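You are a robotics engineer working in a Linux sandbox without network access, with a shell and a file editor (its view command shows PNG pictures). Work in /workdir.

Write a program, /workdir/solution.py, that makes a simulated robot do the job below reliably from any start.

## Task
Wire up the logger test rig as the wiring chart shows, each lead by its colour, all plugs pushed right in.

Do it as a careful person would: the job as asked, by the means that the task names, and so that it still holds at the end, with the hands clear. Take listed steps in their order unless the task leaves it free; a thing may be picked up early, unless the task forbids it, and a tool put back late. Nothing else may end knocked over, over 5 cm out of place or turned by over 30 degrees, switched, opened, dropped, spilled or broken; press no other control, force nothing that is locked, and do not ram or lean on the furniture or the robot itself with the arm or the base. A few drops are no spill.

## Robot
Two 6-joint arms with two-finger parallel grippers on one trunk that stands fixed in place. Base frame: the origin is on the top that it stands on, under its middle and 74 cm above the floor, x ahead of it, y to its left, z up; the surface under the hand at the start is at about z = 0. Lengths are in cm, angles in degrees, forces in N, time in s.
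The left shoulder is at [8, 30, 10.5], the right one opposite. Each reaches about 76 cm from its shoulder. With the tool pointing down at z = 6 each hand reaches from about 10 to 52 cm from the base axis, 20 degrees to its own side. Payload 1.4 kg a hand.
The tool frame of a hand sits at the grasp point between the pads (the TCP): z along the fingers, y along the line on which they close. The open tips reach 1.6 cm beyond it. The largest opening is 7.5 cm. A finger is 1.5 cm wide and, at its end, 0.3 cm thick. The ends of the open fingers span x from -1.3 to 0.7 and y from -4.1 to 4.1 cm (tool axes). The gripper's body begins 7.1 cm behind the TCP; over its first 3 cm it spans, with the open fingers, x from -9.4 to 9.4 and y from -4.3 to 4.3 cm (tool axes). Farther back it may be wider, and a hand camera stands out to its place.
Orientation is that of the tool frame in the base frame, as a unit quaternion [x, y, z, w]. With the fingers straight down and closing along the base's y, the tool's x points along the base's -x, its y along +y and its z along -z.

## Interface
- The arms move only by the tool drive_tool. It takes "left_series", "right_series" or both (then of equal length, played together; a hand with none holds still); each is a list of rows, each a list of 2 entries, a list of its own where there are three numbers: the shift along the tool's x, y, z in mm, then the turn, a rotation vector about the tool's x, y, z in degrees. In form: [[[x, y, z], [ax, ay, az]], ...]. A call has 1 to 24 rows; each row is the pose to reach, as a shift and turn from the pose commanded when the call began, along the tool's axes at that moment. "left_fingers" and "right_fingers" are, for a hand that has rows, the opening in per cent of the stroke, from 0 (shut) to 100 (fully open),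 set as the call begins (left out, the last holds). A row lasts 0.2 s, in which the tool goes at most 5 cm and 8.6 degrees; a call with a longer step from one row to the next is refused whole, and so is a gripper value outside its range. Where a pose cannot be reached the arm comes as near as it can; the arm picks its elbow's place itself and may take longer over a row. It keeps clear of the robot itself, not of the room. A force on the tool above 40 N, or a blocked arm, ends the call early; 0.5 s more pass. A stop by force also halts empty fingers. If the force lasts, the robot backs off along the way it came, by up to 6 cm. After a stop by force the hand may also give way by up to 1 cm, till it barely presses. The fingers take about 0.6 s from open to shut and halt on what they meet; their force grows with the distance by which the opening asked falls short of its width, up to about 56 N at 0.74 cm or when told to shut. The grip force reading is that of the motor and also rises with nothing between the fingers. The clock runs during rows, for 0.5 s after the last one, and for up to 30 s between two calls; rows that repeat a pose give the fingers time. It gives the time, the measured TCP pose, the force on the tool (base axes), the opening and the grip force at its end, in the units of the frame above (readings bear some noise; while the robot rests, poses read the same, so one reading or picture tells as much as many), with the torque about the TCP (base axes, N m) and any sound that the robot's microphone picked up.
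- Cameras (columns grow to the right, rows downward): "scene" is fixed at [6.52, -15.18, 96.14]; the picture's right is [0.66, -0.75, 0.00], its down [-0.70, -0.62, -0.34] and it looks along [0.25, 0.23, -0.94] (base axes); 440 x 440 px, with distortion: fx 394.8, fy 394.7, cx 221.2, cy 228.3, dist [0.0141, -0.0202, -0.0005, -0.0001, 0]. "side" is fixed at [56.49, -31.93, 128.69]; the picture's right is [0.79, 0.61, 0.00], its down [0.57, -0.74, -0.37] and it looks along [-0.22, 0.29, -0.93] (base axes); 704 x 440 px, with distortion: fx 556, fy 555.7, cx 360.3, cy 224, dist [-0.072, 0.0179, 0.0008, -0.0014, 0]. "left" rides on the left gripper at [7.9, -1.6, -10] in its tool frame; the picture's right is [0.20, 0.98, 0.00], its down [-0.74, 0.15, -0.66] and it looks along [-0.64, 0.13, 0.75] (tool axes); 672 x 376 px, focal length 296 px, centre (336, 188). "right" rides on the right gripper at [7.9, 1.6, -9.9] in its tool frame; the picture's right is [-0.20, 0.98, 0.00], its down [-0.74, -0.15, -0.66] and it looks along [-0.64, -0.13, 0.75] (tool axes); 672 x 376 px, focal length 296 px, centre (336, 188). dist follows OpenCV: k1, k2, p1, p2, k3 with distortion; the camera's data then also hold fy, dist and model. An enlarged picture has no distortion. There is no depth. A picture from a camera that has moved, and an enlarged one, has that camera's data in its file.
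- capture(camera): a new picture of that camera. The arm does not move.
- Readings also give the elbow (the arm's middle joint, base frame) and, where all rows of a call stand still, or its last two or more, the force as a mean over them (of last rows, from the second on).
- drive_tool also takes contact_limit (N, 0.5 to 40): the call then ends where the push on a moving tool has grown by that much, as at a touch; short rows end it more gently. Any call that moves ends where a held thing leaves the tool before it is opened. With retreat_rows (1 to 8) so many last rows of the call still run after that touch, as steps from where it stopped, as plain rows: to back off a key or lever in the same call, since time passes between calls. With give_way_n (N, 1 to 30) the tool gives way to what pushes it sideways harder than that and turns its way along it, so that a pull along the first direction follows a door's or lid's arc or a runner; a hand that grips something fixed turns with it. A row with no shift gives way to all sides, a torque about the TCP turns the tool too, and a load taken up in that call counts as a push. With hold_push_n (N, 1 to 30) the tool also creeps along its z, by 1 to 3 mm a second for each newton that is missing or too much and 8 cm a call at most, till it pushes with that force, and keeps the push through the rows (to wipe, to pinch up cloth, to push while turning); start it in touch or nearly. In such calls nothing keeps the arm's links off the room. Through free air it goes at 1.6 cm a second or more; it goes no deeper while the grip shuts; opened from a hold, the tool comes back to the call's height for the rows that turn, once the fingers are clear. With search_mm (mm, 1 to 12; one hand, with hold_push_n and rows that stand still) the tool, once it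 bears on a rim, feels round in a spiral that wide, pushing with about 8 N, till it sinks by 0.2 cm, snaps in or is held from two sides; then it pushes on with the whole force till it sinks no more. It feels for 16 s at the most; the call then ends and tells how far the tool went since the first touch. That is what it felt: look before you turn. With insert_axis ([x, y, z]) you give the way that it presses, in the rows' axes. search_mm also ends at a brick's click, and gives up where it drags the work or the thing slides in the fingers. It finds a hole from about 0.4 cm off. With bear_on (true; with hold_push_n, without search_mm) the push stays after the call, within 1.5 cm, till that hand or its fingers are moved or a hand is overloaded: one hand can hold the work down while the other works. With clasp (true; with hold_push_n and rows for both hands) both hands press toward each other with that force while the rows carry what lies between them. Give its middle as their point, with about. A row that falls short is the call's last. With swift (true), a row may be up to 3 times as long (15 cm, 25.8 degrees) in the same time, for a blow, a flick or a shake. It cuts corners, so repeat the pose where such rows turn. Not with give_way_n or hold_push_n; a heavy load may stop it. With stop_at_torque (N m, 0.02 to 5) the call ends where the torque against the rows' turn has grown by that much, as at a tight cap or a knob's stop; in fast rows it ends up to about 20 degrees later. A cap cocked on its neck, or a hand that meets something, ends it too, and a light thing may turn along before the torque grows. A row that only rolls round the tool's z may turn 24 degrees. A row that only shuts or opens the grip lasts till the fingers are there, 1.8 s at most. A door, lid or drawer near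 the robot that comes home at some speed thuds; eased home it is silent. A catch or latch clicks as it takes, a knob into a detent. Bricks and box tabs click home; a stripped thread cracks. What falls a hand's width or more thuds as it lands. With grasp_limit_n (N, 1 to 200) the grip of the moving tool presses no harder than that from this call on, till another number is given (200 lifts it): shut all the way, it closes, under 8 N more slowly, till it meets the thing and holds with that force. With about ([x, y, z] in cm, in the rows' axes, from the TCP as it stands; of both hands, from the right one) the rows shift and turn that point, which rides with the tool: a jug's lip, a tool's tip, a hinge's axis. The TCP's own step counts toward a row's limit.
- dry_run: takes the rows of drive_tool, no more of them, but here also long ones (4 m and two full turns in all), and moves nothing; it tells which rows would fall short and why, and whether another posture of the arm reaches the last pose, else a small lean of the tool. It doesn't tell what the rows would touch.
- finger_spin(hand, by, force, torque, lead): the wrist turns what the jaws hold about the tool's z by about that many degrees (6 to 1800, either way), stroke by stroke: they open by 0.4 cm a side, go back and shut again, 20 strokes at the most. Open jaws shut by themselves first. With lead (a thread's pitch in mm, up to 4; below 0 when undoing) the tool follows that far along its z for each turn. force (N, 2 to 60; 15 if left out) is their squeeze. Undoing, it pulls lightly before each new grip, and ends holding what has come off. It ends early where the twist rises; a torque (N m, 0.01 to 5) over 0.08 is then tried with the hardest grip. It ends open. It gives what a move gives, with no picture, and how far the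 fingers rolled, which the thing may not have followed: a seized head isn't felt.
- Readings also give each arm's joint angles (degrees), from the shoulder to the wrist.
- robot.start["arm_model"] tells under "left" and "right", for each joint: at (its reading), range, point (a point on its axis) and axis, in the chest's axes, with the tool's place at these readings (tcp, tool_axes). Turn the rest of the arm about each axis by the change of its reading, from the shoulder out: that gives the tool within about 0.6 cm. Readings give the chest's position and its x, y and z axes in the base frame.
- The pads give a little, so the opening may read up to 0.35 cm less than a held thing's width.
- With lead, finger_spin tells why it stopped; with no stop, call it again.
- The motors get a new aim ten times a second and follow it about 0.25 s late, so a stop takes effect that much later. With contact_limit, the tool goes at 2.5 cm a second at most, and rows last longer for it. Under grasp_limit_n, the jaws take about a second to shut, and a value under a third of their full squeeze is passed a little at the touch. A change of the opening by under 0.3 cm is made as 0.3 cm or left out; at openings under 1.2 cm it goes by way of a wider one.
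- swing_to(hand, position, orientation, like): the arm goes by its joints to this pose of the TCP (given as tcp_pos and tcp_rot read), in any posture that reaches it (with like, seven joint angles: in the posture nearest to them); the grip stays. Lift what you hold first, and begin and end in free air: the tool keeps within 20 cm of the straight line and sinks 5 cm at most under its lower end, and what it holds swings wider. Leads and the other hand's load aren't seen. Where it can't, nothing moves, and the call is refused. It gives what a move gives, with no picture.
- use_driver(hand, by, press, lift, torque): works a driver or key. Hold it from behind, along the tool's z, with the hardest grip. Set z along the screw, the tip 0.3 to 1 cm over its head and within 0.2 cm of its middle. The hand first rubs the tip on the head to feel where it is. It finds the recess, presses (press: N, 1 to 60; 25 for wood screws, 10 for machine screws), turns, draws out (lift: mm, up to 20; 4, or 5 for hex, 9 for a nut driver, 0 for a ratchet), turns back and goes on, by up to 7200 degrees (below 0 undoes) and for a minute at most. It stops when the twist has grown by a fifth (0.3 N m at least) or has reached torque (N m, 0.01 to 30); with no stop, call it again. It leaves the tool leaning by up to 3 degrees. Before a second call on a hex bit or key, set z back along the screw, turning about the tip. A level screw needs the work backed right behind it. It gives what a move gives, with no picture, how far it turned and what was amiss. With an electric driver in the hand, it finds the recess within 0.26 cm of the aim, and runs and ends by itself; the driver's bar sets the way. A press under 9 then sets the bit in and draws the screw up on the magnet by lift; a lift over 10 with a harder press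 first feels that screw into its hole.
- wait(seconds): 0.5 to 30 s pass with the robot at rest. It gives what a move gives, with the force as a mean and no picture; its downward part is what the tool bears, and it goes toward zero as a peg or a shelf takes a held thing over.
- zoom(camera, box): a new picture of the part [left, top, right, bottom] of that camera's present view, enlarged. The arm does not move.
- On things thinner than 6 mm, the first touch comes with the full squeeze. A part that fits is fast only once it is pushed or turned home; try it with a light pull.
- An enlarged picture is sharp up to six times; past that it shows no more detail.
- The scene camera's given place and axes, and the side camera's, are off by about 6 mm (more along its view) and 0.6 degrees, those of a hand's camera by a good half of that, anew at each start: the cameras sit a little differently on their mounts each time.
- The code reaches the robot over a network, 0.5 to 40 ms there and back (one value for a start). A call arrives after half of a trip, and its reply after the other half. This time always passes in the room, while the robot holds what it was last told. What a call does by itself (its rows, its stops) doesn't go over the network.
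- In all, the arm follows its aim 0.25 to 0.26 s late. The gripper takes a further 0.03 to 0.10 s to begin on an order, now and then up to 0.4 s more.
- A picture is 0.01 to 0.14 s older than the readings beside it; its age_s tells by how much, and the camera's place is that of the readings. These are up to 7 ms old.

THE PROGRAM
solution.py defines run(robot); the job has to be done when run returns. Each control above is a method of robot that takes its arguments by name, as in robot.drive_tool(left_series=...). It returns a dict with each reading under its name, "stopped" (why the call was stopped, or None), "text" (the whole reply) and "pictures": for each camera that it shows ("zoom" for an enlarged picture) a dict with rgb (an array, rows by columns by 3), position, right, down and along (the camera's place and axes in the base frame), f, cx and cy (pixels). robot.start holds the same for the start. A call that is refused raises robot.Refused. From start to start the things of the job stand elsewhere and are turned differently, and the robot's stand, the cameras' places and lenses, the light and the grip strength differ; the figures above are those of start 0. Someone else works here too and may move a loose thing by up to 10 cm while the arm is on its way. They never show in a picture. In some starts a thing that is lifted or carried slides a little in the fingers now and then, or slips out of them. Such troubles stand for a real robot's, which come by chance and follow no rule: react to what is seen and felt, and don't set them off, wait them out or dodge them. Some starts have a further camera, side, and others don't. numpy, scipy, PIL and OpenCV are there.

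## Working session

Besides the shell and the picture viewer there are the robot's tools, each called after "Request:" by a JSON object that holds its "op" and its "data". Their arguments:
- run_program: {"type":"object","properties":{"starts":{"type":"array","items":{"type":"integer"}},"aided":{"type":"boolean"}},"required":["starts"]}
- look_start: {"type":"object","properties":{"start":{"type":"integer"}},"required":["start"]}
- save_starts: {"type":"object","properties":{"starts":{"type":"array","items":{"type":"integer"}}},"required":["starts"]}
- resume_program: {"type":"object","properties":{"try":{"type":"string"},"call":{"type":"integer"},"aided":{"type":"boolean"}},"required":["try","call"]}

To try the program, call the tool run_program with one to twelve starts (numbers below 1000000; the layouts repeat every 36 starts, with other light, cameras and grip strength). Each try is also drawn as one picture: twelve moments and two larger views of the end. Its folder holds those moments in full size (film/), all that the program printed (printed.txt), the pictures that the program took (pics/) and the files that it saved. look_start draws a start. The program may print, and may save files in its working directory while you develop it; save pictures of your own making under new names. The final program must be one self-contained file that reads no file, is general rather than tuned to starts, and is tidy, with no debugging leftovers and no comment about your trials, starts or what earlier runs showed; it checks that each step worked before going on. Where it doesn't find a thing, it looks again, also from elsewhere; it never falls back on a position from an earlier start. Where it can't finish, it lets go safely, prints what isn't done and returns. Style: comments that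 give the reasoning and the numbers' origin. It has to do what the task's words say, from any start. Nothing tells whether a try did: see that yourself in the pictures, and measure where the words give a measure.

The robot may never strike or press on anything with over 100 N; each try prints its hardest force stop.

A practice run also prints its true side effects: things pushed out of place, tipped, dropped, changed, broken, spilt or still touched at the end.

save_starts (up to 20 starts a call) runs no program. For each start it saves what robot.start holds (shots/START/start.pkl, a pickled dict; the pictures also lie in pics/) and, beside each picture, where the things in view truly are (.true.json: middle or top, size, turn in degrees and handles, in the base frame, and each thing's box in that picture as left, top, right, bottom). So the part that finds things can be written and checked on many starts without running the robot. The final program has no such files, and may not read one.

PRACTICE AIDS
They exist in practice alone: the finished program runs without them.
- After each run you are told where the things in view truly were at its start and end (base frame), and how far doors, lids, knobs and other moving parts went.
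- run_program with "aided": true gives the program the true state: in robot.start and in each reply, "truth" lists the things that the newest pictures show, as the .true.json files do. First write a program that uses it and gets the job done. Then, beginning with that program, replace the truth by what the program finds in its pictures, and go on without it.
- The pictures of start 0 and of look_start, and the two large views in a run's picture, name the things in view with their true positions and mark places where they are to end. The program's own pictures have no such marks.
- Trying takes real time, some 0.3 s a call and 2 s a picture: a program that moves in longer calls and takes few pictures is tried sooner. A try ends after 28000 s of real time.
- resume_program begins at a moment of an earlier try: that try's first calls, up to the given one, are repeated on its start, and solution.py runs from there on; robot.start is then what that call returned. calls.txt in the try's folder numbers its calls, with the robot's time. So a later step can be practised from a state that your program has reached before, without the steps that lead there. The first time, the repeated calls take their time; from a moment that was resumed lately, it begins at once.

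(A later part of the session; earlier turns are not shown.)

View /workdir/dev/v/a.png

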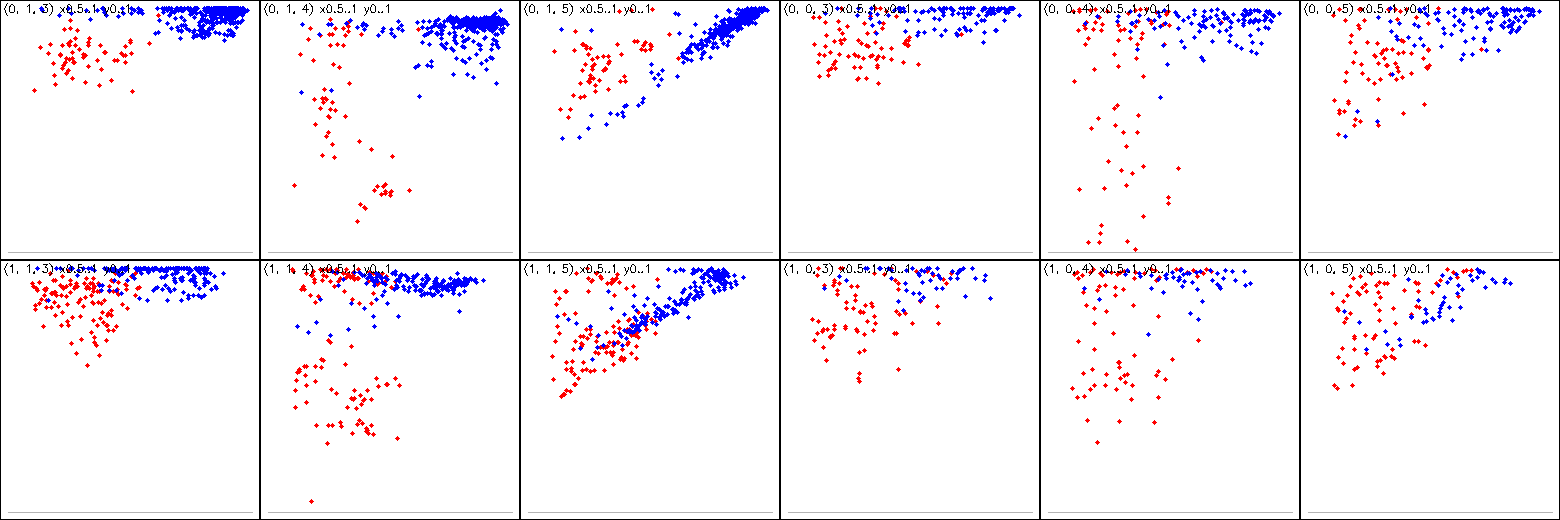

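```bash
cd /workdir/dev; ls; cat p1_base.py
```

```text
build.sh
cal0.pkl
cal12.pkl
cal5.pkl
errmodel.py
errmodel2.py
errmodel_g.py
feat.pkl
geo.py
kin.py
lg.py
mont.py
old
ortho.py
p1_base.py
p2_arm.py
p3_rig.py
p4_see.py
plane0.pkl
plane12.pkl
plane5.pkl
rec.py
sfm.py
sfm0.pkl
sfm0b.pkl
sfm12.pkl
sfm12b.pkl
sfm5.pkl
sfm5b.pkl
show.py
sift_ba.py
sv_13.pkl
sv_17.pkl
sv_20.pkl
sv_26.pkl
sv_29.pkl
sv_33.pkl
sv_34.pkl
sv_4.pkl
sv_7.pkl
t_c.py
t_cal.py
t_col.py
t_dims.py
t_dims2.py
t_f.py
t_f2.py
t_fric.py
t_geo.py
t_k.py
t_m.py
t_r.py
t_sp.py
tab.py
trueposes.pkl
v
x1.py
x2.py
x3.py
x4.py
x5.py
import functools
import itertools

import cv2
import numpy as np
from scipy import ndimage
from scipy.spatial.transform import Rotation

# ---------------------------------------------------------------------------------------------
# The things of the job. Lengths are in cm; the sizes were measured in hand-camera pictures.
# ---------------------------------------------------------------------------------------------

# All places are given in the rig's frame: x into the sockets, y to the left along their row, z up
# from the bench, with the origin under the logger's middle socket.
# Sockets are 3.4 apart within a unit and 5.8 across units.
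SOCKETS = {
    'SUPPLY PWR': 28.6, 'SUPPLY GND': 25.2, 'SENSOR SDA': 19.4, 'SENSOR SCL': 16.0,
    'LOGGER PWR': 10.2, 'LOGGER GND': 6.8, 'LOGGER SDA': 3.4, 'LOGGER SCL': 0.0,
    'LOGGER TX': -3.4, 'LOGGER RX': -6.8, 'LOGGER PPS': -10.2,
    'RECEIVER TX': -16.0, 'RECEIVER RX': -19.4, 'RECEIVER PPS': -22.8}
SOCKET_Z = 4.6
RIG_TOP = 8.3
SCREWS_Y = (21.3, 14.1, 12.1, -12.1, -14.1, -24.7)   # lower corners of the three dark fronts
SCREW_Z = 1.4
LANDMARKS = np.array([[0, y, SOCKET_Z] for y in SOCKETS.values()] + [[-0.025, y, SCREW_Z] for y in SCREWS_Y])

# The wiring chart that stands behind the rig, line by line.
CHART = {
    'red': ('SUPPLY PWR', 'LOGGER PWR'),
    'black': ('SUPPLY GND', 'LOGGER GND'),
    'blue': ('SENSOR SDA', 'LOGGER SDA'),
    'yellow': ('SENSOR SCL', 'LOGGER SCL'),
    'green': ('LOGGER TX', 'RECEIVER RX'),
    'orange': ('LOGGER RX', 'RECEIVER TX'),
    'white': ('LOGGER PPS', 'RECEIVER PPS')}

HANDS = ('left', 'right')


# ---------------------------------------------------------------------------------------------
# Geometry. Poses are 4 x 4 matrices.
# ---------------------------------------------------------------------------------------------

def rot(vector):
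    """Rotation matrix of a rotation vector in degrees."""
    return cv2.Rodrigues(np.radians(np.asarray(vector, float)))[0]


def rotvec(matrix):
    return Rotation.from_matrix(matrix).as_rotvec(degrees=True)


def pose(position=(0, 0, 0), rotation=np.eye(3)):
    T = np.eye(4)
    T[:3, :3], T[:3, 3] = rotation, position
    return T


def inv(T):
    return pose(-T[:3, :3].T @ T[:3, 3], T[:3, :3].T)


def apply(T, points):
    return np.asarray(points, float) @ T[:3, :3].T + T[:3, 3]


def shifted(T, by):
    return pose(T[:3, 3] + by, T[:3, :3])


def nudge(values):
    """The pose of a shift (cm) and a rotation vector (degrees)."""
    return pose(values[:3], rot(values[3:]))


def difference(A, B):
    """Shift and rotation vector, in the axes that both are given in, that take pose B to pose A."""
    return np.r_[A[:3, 3] - B[:3, 3], rotvec(A[:3, :3] @ B[:3, :3].T)]


def heading(T):
    """Direction of a frame's x axis seen from above, in degrees."""
    return np.degrees(np.arctan2(T[1, 0], T[0, 0]))


def wrap(angle):
    return (angle + 180) % 360 - 180


def tool_axes(yaw, tilt):
    """Fingers down, closing across the heading `yaw`, their tips leaning ahead by `tilt`."""
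    return rot([0, 0, yaw]) @ rot([0, -tilt, 0]) @ np.diag([-1.0, 1.0, -1.0])


class View:
    """One hand-camera picture, with the arm's state and the best estimate of where it was taken."""

    def __init__(self, picture, arm):
        self.rgb = np.ascontiguousarray(picture['rgb'])
        self.arm, self.joints, self.opening = arm, arm.joints, arm.opening
        self.f = picture['f']
        # The given centre counts from the picture's corner, arrays count from its first pixel's middle.
        self.centre = np.array([picture['cx'], picture['cy']]) - 0.5
        axes = np.stack([picture['right'], picture['down'], picture['along']], axis=1)
        self.read = pose(picture['position'], Rotation.from_matrix(axes).as_matrix())
        self.lash = arm.lash
        self.T = arm.camera_of(self)

    def shares(self):
        return paint_shares(self.rgb, self.arm.wood)

    def tones(self):
        """The square root evens out the edges of dark and of bright things."""
        return cv2.GaussianBlur(np.sqrt(self.rgb.astype(np.float32)), (0, 0), 0.8)

    def blind(self):
        return blind(self)

    def project(self, points, T=None):
        local = apply(inv(self.T if T is None else T), points)
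        return local[..., :2] / np.maximum(local[..., 2:], 0.5) * self.f + self.centre

    def rays(self, pixels):
        pixels = np.asarray(pixels, float)
        return np.concatenate([(pixels - self.centre) / self.f, np.ones_like(pixels[..., :1])], -1) @ self.T[:3, :3].T

    def slopes(self, points):
        """How the points' pixels move per cm that the points move: an array of 2 x 3 matrices."""
        local = apply(inv(self.T), points)
        J = np.zeros((len(local), 2, 3))
        J[:, 0, 0] = J[:, 1, 1] = 1
        J[:, :, 2] = -local[:, :2] / local[:, 2:]
        return (J * (self.f / local[:, 2])[:, None, None]) @ self.T[:3, :3].T

    def inside(self, pixels, margin=0):
        size = np.array(self.rgb.shape[1::-1])
        return ((pixels >= margin) & (pixels <= size - 1 - margin)).all(axis=-1)

    def flatten(self, image, origin, across, down, size):
        """The picture as it would look printed on the plane origin + column * across + row * down."""
        K = np.array([[self.f, 0, self.centre[0]], [0, self.f, self.centre[1]], [0, 0, 1]])
        H = K @ self.T[:3, :3].T @ np.stack([across, down, origin - self.T[:3, 3]], axis=1)
        flat = cv2.warpPerspective(image, H, size, flags=cv2.INTER_LINEAR | cv2.WARP_INVERSE_MAP)
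        columns, rows = np.meshgrid(np.arange(size[0]), np.arange(size[1]))
        flat[H[2, 0] * columns + H[2, 1] * rows + H[2, 2] < 1] = 0      # behind the camera
        return flat
```

```bash
cd /workdir/dev; cat p2_arm.py
```

```text
# ---------------------------------------------------------------------------------------------
# The arms
# ---------------------------------------------------------------------------------------------

class Arm:
    """Kinematics and motion of one arm, in true poses rather than in those that the motors read.

    `errors` holds what lies between the two, and is fitted to pictures by Calibration.
    """
    JOINTS = [0, 1, 3, 4, 5, 6]     # the readings list seven joints, of which the third is fixed
    BASE, OFFSETS, SAG, MOUNT = slice(0, 6), slice(6, 12), slice(12, 15), slice(15, 21)
    # BASE: the robot's place (cm) and turn (degrees) in the rig's frame. OFFSETS: of each joint
    # (degrees). SAG: of the three lifting joints (degrees per N m). MOUNT: the camera's shift and
    # turn on the hand. The spreads follow the robot's data sheet.
    USUAL = np.r_[-45, np.zeros(11), 0.04, 0.07, 0.25, np.zeros(6)]
    SPREAD = np.r_[50, 50, 0.6, 1.0, 1.0, 20, 0.1, 1.0, 1.0, 2.0, 2.0, 2.0, 0.02, 0.03, 0.1,
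                   0.25, 0.25, 0.4, 0.35, 0.35, 0.35]
    # Measured on the arm: free play of the first joint to either side (degrees), how far each joint
    # trails its command through friction (degrees), and the joints' stiffness (N m per radian).
    LASH = 0.16
    FRICTION = np.array([0.2, 0.42, 0.4, 0.35, 0.3, 0.25])
    STIFFNESS = np.array([80, 80, 80, 10, 10, 10])

    def __init__(self, robot, name):
        self.robot, self.name = robot, name
        self.side = 1 if name == 'left' else -1
        model, chest = robot.start['arm_model'][name], np.array(robot.start['chest position'])
        self.zero = np.array(model['at'])[self.JOINTS]
        self.limits = np.array(model['range'])[self.JOINTS]
        self.points = np.array(model['point'])[self.JOINTS] + chest
        axes = np.array(model['axis'])[self.JOINTS]
        self.axes = axes / np.linalg.norm(axes, axis=1, keepdims=True)
        tool = Rotation.from_matrix(np.array(model['tool_axes']).T).as_matrix()
        self.tool_at_zero = pose(np.array(model['tcp']) + chest, tool)
        self.errors = self.USUAL.copy()
        self.joints, self.lash, self.mount = self.zero, 0.0, None
        self.take(robot.start)
        self.aim = self.read        # the pose last commanded, on which the next rows build
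        self.mount = inv(self.read) @ View(robot.start['pictures'][name], self).read

    def take(self, reply):
        name, before = self.name, self.joints
        self.reply = reply
        self.opening = reply[name + '_width']
        self.force = np.array(reply.get(name + '_mean force', reply[name + '_force']))
        # The joints are given to 0.1 degrees only; the tool's pose, given to 0.01 cm, sharpens them.
        read = pose(reply[name + '_tcp_pos'], Rotation.from_quat(reply[name + '_tcp_rot']).as_matrix())
        joints = np.array(reply[name + '_joint angles'])[self.JOINTS]
        now, J = self.jacobian(joints)
        weights = 1 / np.repeat([0.012, 0.06], 3)
        J, miss = weights[:, None] * J, weights * difference(read, now)
        self.joints = joints + np.linalg.solve(J.T @ J + np.eye(6) / 0.04 ** 2, J.T @ miss)
        self.read = self.chain(self.joints)[0]
        self.lash = float(np.clip(self.lash + before[0] - self.joints[0], -self.LASH, self.LASH))

    # -- kinematics

    def chain(self, joints):
        """The tool's pose in the base frame, and each joint's axis and a point on it."""
        T, axes, points = np.eye(4), [], []
        for axis, point, angle in zip(self.axes, self.points, joints - self.zero):
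            axes.append(T[:3, :3] @ axis)
            points.append(T[:3, :3] @ point + T[:3, 3])
            R = rot(axis * angle)
            T = T @ pose(point - R @ point, R)
        return T @ self.tool_at_zero, np.array(axes), np.array(points)

    def jacobian(self, joints):
        """The tool's pose, and its shift (cm) and turn (degrees) per degree of each joint."""
        T, axes, points = self.chain(joints)
        return T, np.hstack([np.radians(np.cross(axes, T[:3, 3] - points)), axes]).T

    def gravity(self, joints):
        """Torque of the arm's own weight on the three lifting joints (N m).

        The masses (kg) of upper arm, forearm and hand are rough: the sag per N m is fitted.
        """
        T, axes, points = self.chain(joints)
        loads = [((points[1] + points[2]) / 2, 1.2), ((points[2] + points[3]) / 2, 1.0),
                 (0.7 * points[4] + 0.3 * T[:3, 3], 1.2)]
        levers = [sum(mass * (middle - points[j]) for middle, mass in loads[j - 1:]) for j in (1, 2, 3)]
        return 0.0981 * np.cross(axes[1:4], levers)[:, 2] * -1

    def true_joints(self, joints, lash):
        return joints + self.errors[self.OFFSETS] + np.r_[lash, self.errors[self.SAG] * self.gravity(joints), 0, 0]

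    @property
    def base(self):
        return nudge(self.errors[self.BASE])

    @property
    def tool(self):
        return self.base @ self.chain(self.true_joints(self.joints, self.lash))[0]

    @property
    def camera_on_tool(self):
        return self.mount @ nudge(self.errors[self.MOUNT])

    def camera_of(self, view):
        hand = self.base @ self.chain(self.true_joints(view.joints, view.lash))[0]
        return hand @ inv(self.chain(view.joints)[0]) @ view.read @ nudge(self.errors[self.MOUNT])

    def solve(self, T, joints=None):
        """The joint readings at which the tool truly is at T, and what they miss it by.

        The miss is in cm, with 3 degrees counting as 1 cm.
        """
        joints = self.joints if joints is None else joints
        goal, weights = inv(self.base) @ T, np.repeat([1, 1 / 3], 3)
        for _ in range(50):
            now, J = self.jacobian(self.true_joints(joints, self.lash))
            J, miss = weights[:, None] * J, weights * difference(goal, now)
            step = np.linalg.solve(J.T @ J + 1e-4 * np.eye(6), J.T @ miss)
            joints, before = np.clip(joints + step * 25 / max(25, np.abs(step).max()), *self.limits.T), joints
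            if np.abs(joints - before).max() < 0.003:
                break
        return joints, np.linalg.norm(miss)

    # -- senses and motion

    def look(self, box=None):
        if box is None:
            return View(self.robot.capture(camera=self.name)['pictures'][self.name], self)
        return View(self.robot.zoom(camera=self.name, box=[int(v) for v in box])['pictures']['zoom'], self)

    def play(self, poses, opening=None, **options):
        """Commands these poses of the base frame, one a row. False if the robot stopped short."""
        if opening is not None:
            options[self.name + '_fingers'] = float(np.clip(opening / 7.5 * 100, 0, 100))
        for first in range(0, len(poses), 24):      # 24 rows fit in a call
            part = poses[first:first + 24]
            local = [inv(self.aim) @ T for T in part]
            rows = [[(10 * T[:3, 3]).tolist(), rotvec(T[:3, :3]).tolist()] for T in local]
            self.take(self.robot.drive_tool(**{self.name + '_series': rows}, **options))
            if self.reply['stopped'] or 'out of reach' in self.reply['text']:
                self.aim = self.read
                return False
            self.aim = part[-1]
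        return True

    def route(self, ends, step):
        """Rows from the last command through these poses, `step` cm and 7 degrees a row at most."""
        path = [self.aim]
        for end in ends:
            start, way = path[-1], difference(end, path[-1])
            count = int(max(np.linalg.norm(way[:3]) / step, np.linalg.norm(way[3:]) / 7)) + 1
            path += [pose(start[:3, 3] + way[:3] * k / count, rot(way[3:] * k / count) @ start[:3, :3])
                     for k in range(1, count + 1)]
        return path[1:]

    def move(self, *targets, step=3.0, opening=None, **options):
        """Goes through the true poses in straight lines, to within a few millimetres."""
        joints, ends = self.joints, []
        for target in targets:
            joints = self.solve(target, joints)[0]
            ends.append(self.chain(joints)[0])
        return self.play(self.route(ends, step) + ends[-1:], opening, **options)

    def swing(self, T):
        """Goes to a true pose by the joints. Unlike rows, this sets the command to a known pose."""
        self.aim = self.chain(self.solve(T)[0])[0]
        self.take(self.robot.swing_to(hand=self.name, position=self.aim[:3, 3].tolist(),
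                                      orientation=Rotation.from_matrix(self.aim[:3, :3]).as_quat().tolist()))
```

```bash
cd /workdir/dev; cat p3_rig.py
```

```text
# ---------------------------------------------------------------------------------------------
# Finding the rig, and the arms' errors with it
# ---------------------------------------------------------------------------------------------

FRONT_SCALE = 16        # px per cm at which the rig's front is searched


def ring_pattern(levels, radius, blur):
    """A round pattern whose brightness is given as (out to this radius, level) pairs."""
    half = int(radius * FRONT_SCALE)
    fine = (np.arange(-4 * half - 2, 4 * half + 2) + 0.5) / (4 * FRONT_SCALE)
    distance = np.hypot(*np.meshgrid(fine, fine))
    pattern = np.select([distance < reach for reach, _ in levels], [level for _, level in levels])
    pattern = cv2.resize(pattern.astype(np.float32), (2 * half + 1,) * 2, interpolation=cv2.INTER_AREA)
    return cv2.GaussianBlur(pattern, (0, 0), blur * FRONT_SCALE)


def socket_pattern(on_white, blur, size=1.0):
    """A black disc of radius 0.78 with a bright rim, and a bright ring round the 0.22 hole."""
    levels = [(0.22, 0.1), (0.30, 0.6), (0.78, 0.0), (0.87, 0.8), (9, 0.9 if on_white else 0.2)]
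    return ring_pattern([(reach * size, level) for reach, level in levels], 1.15 * size, blur)


def front_picture(view, origin, height):
    """Grey picture of an upright plane 90 cm wide from its top left corner, and a pixel's place."""
    across, down = np.array([0, -1, 0]) / FRONT_SCALE, np.array([0, 0, -1]) / FRONT_SCALE
    grey = cv2.cvtColor(view.rgb, cv2.COLOR_RGB2GRAY).astype(np.float32)
    # Smoothed to the search's own scale, so that thin rings do not fall between its pixels.
    nearest = abs(origin[0] - view.T[0, 3]) + 3
    grey = cv2.GaussianBlur(grey, (0, 0), max(0.3, 0.4 * view.f / nearest / FRONT_SCALE))
    flat = view.flatten(grey, origin, across, down, (90 * FRONT_SCALE, int(height * FRONT_SCALE)))
    return flat, lambda column, row: origin + column * across + row * down


def peak(scores, row, column):
    """Place of a maximum to a fraction of a pixel, from a parabola through its neighbours."""
    def vertex(a, b, c):
        return 0.5 * (a - c) / min(a - 2 * b + c, -1e-6)
    return column + vertex(*scores[row, column - 1:column + 2]), row + vertex(*scores[row - 1:row + 2, column])


def socket_candidates(view):
    """Pixels that look like sockets on an upright front somewhere ahead of the robot."""
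    # Any plane will do: a wrong one only changes the sockets' size.
    flat, place = front_picture(view, np.array([view.T[0, 3] + 25, view.T[1, 3] + 45, 16]), 26)
    best = np.zeros(flat.shape, np.float32)
    for size, on_white in itertools.product((0.65, 0.75, 0.87, 1.0, 1.15, 1.32, 1.52), (False, True)):
        pattern = socket_pattern(on_white, 0.06, size)
        half = len(pattern) // 2
        scores = cv2.matchTemplate(flat, pattern, cv2.TM_CCOEFF_NORMED)
        best = np.maximum(best, np.pad(scores, half))
    dark = cv2.erode(flat, np.ones((13, 13))) < 0.45 * np.median(view.rgb)     # not the wood's grain
    rows, columns = np.nonzero((best == ndimage.maximum_filter(best, 21)) & (best > 0.6) & dark)
    pixels = view.project(np.array([place(c, r) for r, c in zip(rows, columns)]).reshape(-1, 3))
    return pixels[view.inside(pixels, 5)]


def match_row(view):
    """Names the sockets in a picture by their uneven spacing; gives [(index, pixel)].

    Rays through sockets, cut at the sockets' height, give the row as seen from above, but for a
    distortion that comes of the camera's unknown error. So the row is grown from two neighbours,
    each further socket being expected from the last few.
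    """
    pixels = socket_candidates(view)
    rays = view.rays(pixels)
    pixels, rays = pixels[rays[:, 2] < -0.1], rays[rays[:, 2] < -0.1]
    spots = (view.T[:3, 3] + rays * ((SOCKET_Z - view.T[2, 3]) / rays[:, 2:])) @ [1, 1j, 0]
    row = LANDMARKS[:len(SOCKETS), 1]
    guesses = []
    for a, b in itertools.permutations(range(len(spots)), 2):
        span = (spots[a] - spots[b]) / 3.4j
        if not 0.7 < abs(span) < 1.4 or abs(np.angle(span, deg=True)) > 25:
            continue
        for first in np.flatnonzero(np.diff(row) > -4):
            hits = {first: a, first + 1: b}
            for index in sorted(set(range(len(row))) - set(hits), key=lambda i: abs(i - first - 0.5)):
                near, *_, far = sorted(hits, key=lambda i: abs(i - index))[:3]
                share = (row[index] - row[near]) / (row[near] - row[far])
                gaps = np.abs(spots[hits[near]] + share * (spots[hits[near]] - spots[hits[far]]) - spots)
                if gaps.min() < min(0.2 + 0.05 * abs(row[index] - row[near]), 0.7):
                    hits[index] = gaps.argmin()
            guesses.append(set(hits.items()))
    best = max(guesses, key=len, default=set())
    rival = max((len(guess) for guess in guesses if not guess & best), default=0)
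    return [(index, pixels[k]) for index, k in best] if len(best) >= max(8, rival + 2) else []


def find_landmarks(view, within):
    """Sockets and screws no farther than `within` from where they are expected: [(index, pixel)]."""
    top = SOCKET_Z + 3.5
    flat, place = front_picture(view, np.array([0, 45, top]), top + 2)
    found = []
    for index, mark in enumerate(LANDMARKS):
        ray = mark - view.T[:3, 3]
        distance = np.linalg.norm(ray)
        if ray[0] / distance < 0.45 or not view.inside(view.project(mark), 1.2 * view.f / distance):
            continue
        blur = max(0.04, 0.6 * distance / view.f)       # the lens spreads a point over about a pixel
        if index < len(SOCKETS):
            pattern, least = socket_pattern(index < 2, blur), 0.72
        else:
            pattern, least = ring_pattern([(0.24, 1.0), (9, 0.0)], 0.45, blur), 0.8
        half = len(pattern) // 2
        reach = half + int(within * FRONT_SCALE) + 1
        column, row = round((45 - mark[1]) * FRONT_SCALE), round((top - mark[2]) * FRONT_SCALE)
        scores = cv2.matchTemplate(flat[row - reach:row + reach + 1, column - reach:column + reach + 1],
                                   pattern, cv2.TM_CCOEFF_NORMED)
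        r, c = np.unravel_index(scores.argmax(), scores.shape)
        if scores[r, c] > least and 0 < min(r, c) and max(r, c) < len(scores) - 1:
            c, r = peak(scores, r, c)
            found.append((index, view.project(place(column - reach + half + c, row - reach + half + r))))
    return found


class Calibration:
    """Fits one arm's errors, and with them its place before the rig, to all landmarks it has seen."""
    # Each picture is off a little on its own (degrees at each joint): play, and the readings' rounding.
    PLAY = np.array([0.08, 0.03, 0.03, 0.06, 0.06, 0.06])

    def __init__(self, arm):
        self.arm = arm
        self.sightings = []

    def linearise(self, view, found):
        """Pixel residuals of a view's landmarks, and their slopes by the arm's errors."""
        arm = self.arm
        view.T, base = arm.camera_of(view), arm.base
        marks = LANDMARKS[[index for index, _ in found]]
        _, axes, points = arm.chain(arm.true_joints(view.joints, view.lash))

        def turns(axes, points):
            return np.radians(np.cross(axes[None], marks[:, None] - points))

        def shifts(axes):
            return np.broadcast_to(axes, (len(marks), 3, 3))

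        joints = turns(axes @ base[:3, :3].T, apply(base, points))
        camera = view.T[:3, :3].T
        motions = np.concatenate([shifts(np.eye(3)), turns(np.eye(3), base[:3, 3]), joints,
                                  joints[:, 1:4] * arm.gravity(view.joints)[:, None],
                                  shifts(camera), turns(camera, view.T[:3, 3])], axis=1)
        slopes = -view.slopes(marks) @ motions.transpose(0, 2, 1)
        return (view.project(marks) - [pixel for _, pixel in found]).ravel(), slopes.reshape(2 * len(marks), -1)

    def weights(self, view, residuals, slopes, noise):
        """Inverse covariance of a view's residuals: pixel noise plus play, outliers counting less."""
        play = slopes[:, Arm.OFFSETS] * self.PLAY
        spread = np.full(len(residuals), noise * np.sqrt(view.f / 296))
        for _ in range(3):
            W = np.linalg.inv(np.diag(spread ** 2) + play @ play.T)
            own = np.linalg.norm((spread ** 2 * (W @ residuals)).reshape(-1, 2), axis=1).repeat(2)
            spread = np.maximum(spread, own / 1.5)
        return W

    def fit(self, rounds, noise=0.15):
        arm = self.arm
        for _ in range(rounds):
            H = np.diag(Arm.SPREAD ** -2.0)
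            g = H @ (arm.errors - Arm.USUAL)
            for view, found in self.sightings:
                residuals, slopes = self.linearise(view, found)
                weighted = slopes.T @ self.weights(view, residuals, slopes, noise)
                H, g = H + weighted @ slopes, g + weighted @ residuals
            arm.errors = arm.errors - np.linalg.solve(H, g)

    def place(self, view, found):
        """Sets the view's pose, with the share of its residuals that is the play's, and gives that play."""
        arm = self.arm
        residuals, slopes = self.linearise(view, found)
        play = -self.PLAY ** 2 * (slopes[:, Arm.OFFSETS].T @ self.weights(view, residuals, slopes, 0.15) @ residuals)
        joints = arm.true_joints(view.joints, view.lash)
        view.T = arm.base @ arm.chain(joints + play)[0] @ inv(arm.base @ arm.chain(joints)[0]) @ view.T
        return play

    def start_with(self, view):
        """The first sight of the rig, which needs no guess of where it is."""
        found = match_row(view)
        if not found:
            return False
        self.sightings = [(view, found)]
        self.fit(3, noise=100)
        self.fit(3, noise=2)
        self.sightings = []
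        view.T = self.arm.camera_of(view)
        return self.add(view, 0.8)

    def add(self, view, within):
        found = find_landmarks(view, within)
        if len(found) < 3:
            return False
        self.sightings.append((view, found))
        self.fit(1, noise=3)
        self.fit(2)
        self.place(view, found)
        return True
```

```bash
cd /workdir/dev; cat p4_see.py
```

```text
# ---------------------------------------------------------------------------------------------
# Seeing leads and plugs
# ---------------------------------------------------------------------------------------------

# A plug's frame: x along the pin, origin in the front face of its six-sided body, which lies on a
# flat at roll 0. Behind the body a cone narrows to the cable.
BODY_LENGTH, BODY_CORNER, BODY_FLAT = 2.55, 0.693, 0.6
CONE_LENGTH, CONE_WIDE, CONE_NARROW = 0.89, 0.40, 0.28
PIN_LENGTH, PIN_RADIUS, CABLE_RADIUS = 1.35, 0.17, 0.2

# A finger as (x, thickness, z) in the tool's frame, from its tip to its root; its pad is flat.
FINGER = np.array([[0.75, 0.3, 1.57], [-0.45, 0.3, 1.57], [0.75, 0.65, 0], [-1.9, 0.65, 0],
                   [0.75, 3.6, -5], [-6.4, 3.6, -5], [0.75, 3.6, -8], [-9, 3.6, -8]])

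# Each paint as a stretch in the plane of log(red / green) and log(blue / green), from its glossy to
# its matt look. The bench's wood is the origin, which takes out the camera's colour cast.
PAINTS = {'wood': ((0.0, 0.05), (0.05, -0.15)), 'grey': ((-0.06, 0.24), (-0.28, 0.38)),
          'red': ((0.35, 0.27), (1.4, 0.0)), 'orange': ((0.24, -0.1), (0.62, -1.4)),
          'yellow': ((-0.06, -0.45), (0.0, -2.0)), 'green': ((-0.6, -0.05), (-1.4, -0.5)),
          'blue': ((-0.5, 0.68), (-1.0, 1.2))}


def bench_points(view, height, step=1):
    """Where the rays through the picture's pixels meet a level plane."""
    rows, columns = view.rgb.shape[:2]
    rays = view.rays(np.stack(np.meshgrid(np.arange(0, columns, step), np.arange(0, rows, step)), axis=-1))
    return view.T[:3, 3] + rays * ((height - view.T[2, 3]) / np.minimum(rays[..., 2:], -1e-3))


def outline(view, shapes, margin=0):
    """Mask of convex shapes, each given by points in the rig's frame, grown by `margin` pixels."""
    mask = np.zeros(view.rgb.shape[:2], np.uint8)
    for points in shapes:
        hull = cv2.convexHull(np.clip(view.project(points), -1e5, 1e5).astype(np.float32))
        cv2.fillConvexPoly(mask, np.round(hull * 16).astype(np.int32), 1, shift=4)
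    return cv2.dilate(mask, np.ones((2 * margin + 1,) * 2)) > 0


def finger_shapes(tool, opening):
    """Both fingers as convex pieces."""
    pieces = [np.vstack([FINGER[k:k + 4], FINGER[k:k + 4] * [1, 0, 1]]) + [0, opening / 2, 0] for k in (0, 2, 4)]
    return [apply(tool, piece * [1, side, 1]) for piece in pieces for side in (1, -1)]


def behind_fingers(view, points):
    """Whether a finger is in the way from the camera to each point."""
    camera = view.arm.camera_on_tool
    local = apply(camera @ inv(view.T), points)
    rays = camera[:3, 3] - local
    x, y, z = (local[:, None] + rays[:, None] * np.arange(0.005, 0.6, 0.005)[:, None]).transpose(2, 0, 1)
    _, thickness, depth = FINGER[-1::-2].T
    within = (z < FINGER[0, 2]) & (x < FINGER[0, 0]) & (x > np.interp(z, depth, FINGER[-1::-2, 0]))
    beside = np.abs(y) - view.opening / 2
    return (within & (beside > 0) & (beside < np.interp(z, depth, thickness))).any(axis=1)


def blind(view):
    """The part of a picture in which the hand or the rig hides the bench."""
    near = view.T[0, 3] > -1        # from beside the rig its corners may lie behind the camera
    box = np.array(list(itertools.product((-0.5, 10), (-25.8, 31.6), (0, RIG_TOP))))
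    shapes = finger_shapes(view.T @ inv(view.arm.camera_on_tool), view.opening) + ([] if near else [box])
    return outline(view, shapes, int(view.f / 130))


def wood_colour(view):
    """Mean look of the bench before the rig, or None if the picture shows too little of it."""
    points = bench_points(view, 0, 4)
    bare = (np.abs(points[..., :2] - [-13, 5]) < [13, 33]).all(axis=-1) & ~blind(view)[::4, ::4]
    return np.median(view.rgb[::4, ::4][bare], axis=0) if bare.mean() > 0.1 else None


def paint_shares(rgb, wood):
    """For each lead's colour, and for the wood, how surely each pixel shows it (0 to 1)."""
    logs = np.log(cv2.GaussianBlur(rgb.astype(np.float32), (0, 0), 0.7) / np.float32(wood) + 0.03)
    chroma = (logs[..., 0] - logs[..., 1]) + 1j * (logs[..., 2] - logs[..., 1])
    weights = {}
    for name, (glossy, matt) in PAINTS.items():
        glossy, run = complex(*glossy), complex(*matt) - complex(*glossy)
        distance = np.abs(chroma - glossy - run * np.clip(((chroma - glossy) / run).real, 0, 1))
        weights[name] = np.exp(-distance / 0.04)
    # Below a third of the wood's brightness, a weak tint is grain or stray light on something black.
    light = logs.mean(axis=-1)
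    weights['grey'] += np.exp(-np.maximum(light + 1.25, 0) / 0.06 - np.maximum(np.abs(chroma) - 0.35, 0) / 0.04)
    total = sum(weights.values()) + 1e-30
    shares = {name: weight / total for name, weight in weights.items()}
    grey = shares.pop('grey')
    # White in the shade and black in a gleam are both about as bright as the wood.
    shares['white'] = grey * np.clip((light + 0.65) / 0.3, 0, 1)
    shares['black'] = grey * np.clip((0.35 - light) / 0.3, 0, 1)
    return shares


def plug_shapes(T, cable=1.0):
    """A plug's body, its cone and the start of its cable, as convex pieces."""
    angles = np.radians(np.arange(6) * 60)
    ring = np.c_[np.zeros(6), np.cos(angles), np.sin(angles)]
    end = BODY_LENGTH + CONE_LENGTH
    pieces = [((0, BODY_CORNER), (BODY_LENGTH, BODY_CORNER)), ((BODY_LENGTH, CONE_WIDE), (end, CONE_NARROW)),
              ((end, CABLE_RADIUS), (end + cable, CABLE_RADIUS))]
    return [apply(T, np.vstack([ring * radius - [back, 0, 0] for back, radius in piece])) for piece in pieces]


def lying(middle, yaw):
    """Pose of a plug that lies flat on the bench."""
    return pose([middle[0], middle[1], BODY_FLAT], rot([0, 0, yaw])) @ pose([BODY_LENGTH / 2, 0, 0])


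def middle_of(plug):
    return apply(plug, [-BODY_LENGTH / 2, 0, 0])


def apart(plug, other):
    return np.linalg.norm(middle_of(plug) - middle_of(other))


def match_outline(view, share, guesses, reach):
    """Slides the outline of each guessed plug over the picture, `reach` cm at most.

    The score is the share of the colour inside the outline less that in a band round it.
    Gives the best score, its guess, and the shift in pixels.
    """
    middle = middle_of(guesses[0])
    scale = view.f / apply(inv(view.T), middle)[2] / 12        # pixels to a cell; a cell is 1/12 cm
    half, slide = 42, int(reach * 12)
    centre = view.project(middle)
    warp = np.c_[scale * np.eye(2), centre - scale * (half + slide)]
    smooth = cv2.GaussianBlur(share, (0, 0), scale / 2) if scale > 1.5 else share
    patch = cv2.warpAffine(smooth, warp, (2 * (half + slide) + 1,) * 2, flags=cv2.INTER_LINEAR | cv2.WARP_INVERSE_MAP)
    best = (-1, None, None)
    for guess in guesses:
        body, tail = np.zeros((2, 2 * half + 1, 2 * half + 1), np.uint8)
        for mask, points in zip((body, tail, tail), plug_shapes(guess)):
            hull = cv2.convexHull(((view.project(points) - centre) / scale + half).astype(np.float32))
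            cv2.fillConvexPoly(mask, np.round(hull * 16).astype(np.int32), 1, shift=4)
        inside = body | tail
        band = cv2.dilate(body, np.ones((9, 9))) & ~cv2.dilate(inside, np.ones((3, 3))) & 1
        tail &= ~body
        pattern = 0.8 * body / max(body.sum(), 1) + 0.2 * tail / max(tail.sum(), 1) - band / max(band.sum(), 1)
        _, score, _, at = cv2.minMaxLoc(cv2.matchTemplate(patch, pattern.astype(np.float32), cv2.TM_CCORR))
        if score > best[0]:
            best = (score, guess, (np.array(at) - slide) * scale)
    return best


def thickness_of(mask):
    return cv2.distanceTransform(mask.astype(np.uint8), cv2.DIST_L2, 5)


def spot_plugs(view, colours, least=0.55):
    """Plugs of these colours that lie on the bench: [(score, colour, pose)], the best first."""
    points = bench_points(view, BODY_FLAT)
    per_cm = view.f / apply(inv(view.T), points)[..., 2]
    distance = np.linalg.norm(points - view.T[:3, 3], axis=-1)
    # Left out: far or grazing parts of the view, and whatever is over 4 cm wide, like circuit boards.
    bulky = thickness_of((view.shares['wood'] < 0.5) & ~view.blind) > 2 * per_cm
    usable = (distance < min(50, 3 * view.T[2, 3])) & (thickness_of(~bulky) > 2.5 * per_cm)
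    if {'black', 'white'} & set(colours):
        rivals = sorted({*colours, 'black', 'white'})       # a black plug gleams, so these two compete
    else:
        rivals = colours
    found = []
    for colour in rivals:
        share = np.where(view.blind, 0, view.shares[colour]).astype(np.float32)
        thickness = usable * thickness_of(share > 0.5) / per_cm     # a plug is thrice as thick as a cable
        for _ in range(8):
            at = np.unravel_index(thickness.argmax(), thickness.shape)
            if thickness[at] < 0.3:
                break
            seed, yaws = points[at], np.arange(-180, 180, 15)
            for reach in (1.2, 0.4):
                thickness[(np.abs(points[..., 0] - seed[0]) < 1) & (np.abs(points[..., 1] - seed[1]) < 1)] = 0
                score, guess, shift = match_outline(view, share, [lying(seed, yaw) for yaw in yaws], reach)
                ray = view.rays(view.project(seed) + shift)
                seed = view.T[:3, 3] + ray * (BODY_FLAT - view.T[2, 3]) / ray[2]
                yaws = heading(guess) + np.arange(-9, 10, 3)
                if score < least - 0.15:
                    break
            if score > least:
                found.append((score, colour, lying(seed, heading(guess))))
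    found.sort(key=lambda item: -item[0])
    return [item for k, item in enumerate(found)
            if item[1] in colours and all(apart(item[2], other[2]) > 1.1 for other in found[:k])]


def plug_edges(camera):
    """Points on a plug's edges that face a camera (given in the plug's frame), and the edges' directions."""
    angles = np.radians(np.arange(7) * 60)
    front = np.c_[np.zeros(7), np.cos(angles), np.sin(angles)] * BODY_CORNER
    rear = front - [BODY_LENGTH, 0, 0]
    normals = (front[:-1] + front[1:]) / 2
    facing = ((camera - normals) * normals).sum(axis=1) > 0.4
    edges = []
    for k in range(6):
        if facing[k] or facing[k - 1]:
            edges.append((front[k], rear[k], 10))
        if facing[k] or camera[0] > 0:
            edges.append((front[k], front[k + 1], 5))
        if facing[k] or camera[0] < -BODY_LENGTH:
            edges.append((rear[k], rear[k + 1], 5))
    across = np.cross([1, 0, 0], camera)
    across /= np.linalg.norm(across)
    for side in (across, -across):
        edges.append((side * CONE_WIDE - [BODY_LENGTH, 0, 0], side * CONE_NARROW - [BODY_LENGTH + CONE_LENGTH, 0, 0], 5))
        edges.append((side * PIN_RADIUS + [0.3, 0, 0], side * PIN_RADIUS + [PIN_LENGTH - PIN_RADIUS, 0, 0], 4))
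    points = np.vstack([a + np.outer((np.arange(n) + 1) / (n + 1), b - a) for a, b, n in edges])
    directions = np.vstack([np.tile((b - a) / np.linalg.norm(b - a), (n, 1)) for a, b, n in edges])
    # The plug hides a point if the ray from it to the camera passes through cable, cone or body.
    rays = (camera - points) / np.linalg.norm(camera - points, axis=1, keepdims=True)
    way = points[:, None] + rays[:, None] * np.arange(0.15, 3, 0.1)[:, None]
    radius = np.interp(-way[..., 0] - BODY_LENGTH, [-BODY_LENGTH, 0, 0.01, CONE_LENGTH, CONE_LENGTH + 0.01],
                       [0.58, 0.58, CONE_WIDE - 0.04, CONE_NARROW - 0.04, CABLE_RADIUS], left=0)
    seen = (np.hypot(way[..., 1], way[..., 2]) > radius).all(axis=1)
    return points[seen], directions[seen]


def edge_profiles(view, points, directions, reach):
    """How sharply the picture changes across each expected edge, up to `reach` pixels to either side.

    Gives the offsets in pixels, the sharpness at each, and the edges' normals in the picture.
    """
    pixels = view.project(points)
    along = view.project(points + 0.01 * directions) - pixels
    along /= np.linalg.norm(along, axis=1, keepdims=True) + 1e-9
    normals = along @ [[0, 1], [-1, 0]]
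    offsets = np.arange(-reach - 0.5, reach + 1, 0.5)
    grid = (pixels[:, None, None] + offsets[:, None, None] * normals[:, None, None]
            + np.linspace(-1, 1, 5)[:, None] * view.f / 400 * along[:, None, None]).astype(np.float32)
    lines = cv2.remap(view.tones, grid.reshape(len(points), -1, 2), None, cv2.INTER_LINEAR,
                      borderMode=cv2.BORDER_REPLICATE).reshape(*grid.shape[:3], 3).mean(axis=2)
    return offsets[1:-1], np.linalg.norm(lines[:, 2:] - lines[:, :-2], axis=-1), normals


def pull_of_edges(offsets, sharpness, expected, spread):
    """Where each edge lies, taken as the sharpness near where it is expected, and how sure that is."""
    peaks = np.maximum(sharpness - ndimage.uniform_filter1d(sharpness, 15, axis=1), 0)
    peaks = np.minimum(peaks.max(axis=1, keepdims=True), 0.25) * peaks / (peaks.max(axis=1, keepdims=True) + 1e-6)
    weights = np.sqrt(peaks + 1e-9) * (peaks > 0.02) * np.exp(-0.5 * ((offsets - expected[:, None]) / spread) ** 2)
    total = weights.sum(axis=1) + 1e-9
    return weights @ offsets / total, total / (total + 0.3)


def fit_plug(view, guess, spread, start=0.15):
    """Draws a plug's model onto the edges in a picture.

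    `spread` is the doubt in the guess, as shifts (cm) and turns (degrees) about the plug's middle;
    edges pull from `start` cm off at first. Gives the pose, and the share of edges that were found.
    """
    middle = pose([-BODY_LENGTH / 2, 0, 0])
    per_cm = view.f / np.linalg.norm(guess[:3, 3] - view.T[:3, 3])
    prior, change = np.diag(np.asarray(spread, float) ** -2), np.zeros(6)
    plug, sure = guess, np.zeros(1)
    for width in np.geomspace(max(start * per_cm, 1.5), 1.2, 5):
        points, directions = plug_edges(apply(inv(plug), view.T[:3, 3]))
        points, directions = apply(plug, points), directions @ plug[:3, :3].T
        seen = view.inside(view.project(points), 3) & ~behind_fingers(view, points)
        if seen.sum() < 20:
            return guess, 0.0
        points, directions = points[seen], directions[seen]
        offsets, sharpness, normals = edge_profiles(view, points, directions, 3 * width + 4)
        axes = guess[:3, :3].T
        motions = np.concatenate([np.broadcast_to(axes, (len(points), 3, 3)),
                                  np.radians(np.cross(axes, points[:, None] - middle_of(plug)))], axis=1)
        J = np.einsum('np,npk,njk->nj', normals, view.slopes(points), motions)
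        step = np.zeros(6)
        for _ in range(6):
            found, sure = pull_of_edges(offsets, sharpness, J @ step, width)
            weighted = J.T * sure / width ** 2
            step = np.linalg.solve(weighted @ J + prior, weighted @ found - prior @ change)
        change = change + step
        plug = guess @ middle @ nudge(change) @ inv(middle)
    return plug, float(np.mean(sure > 0.4))
```

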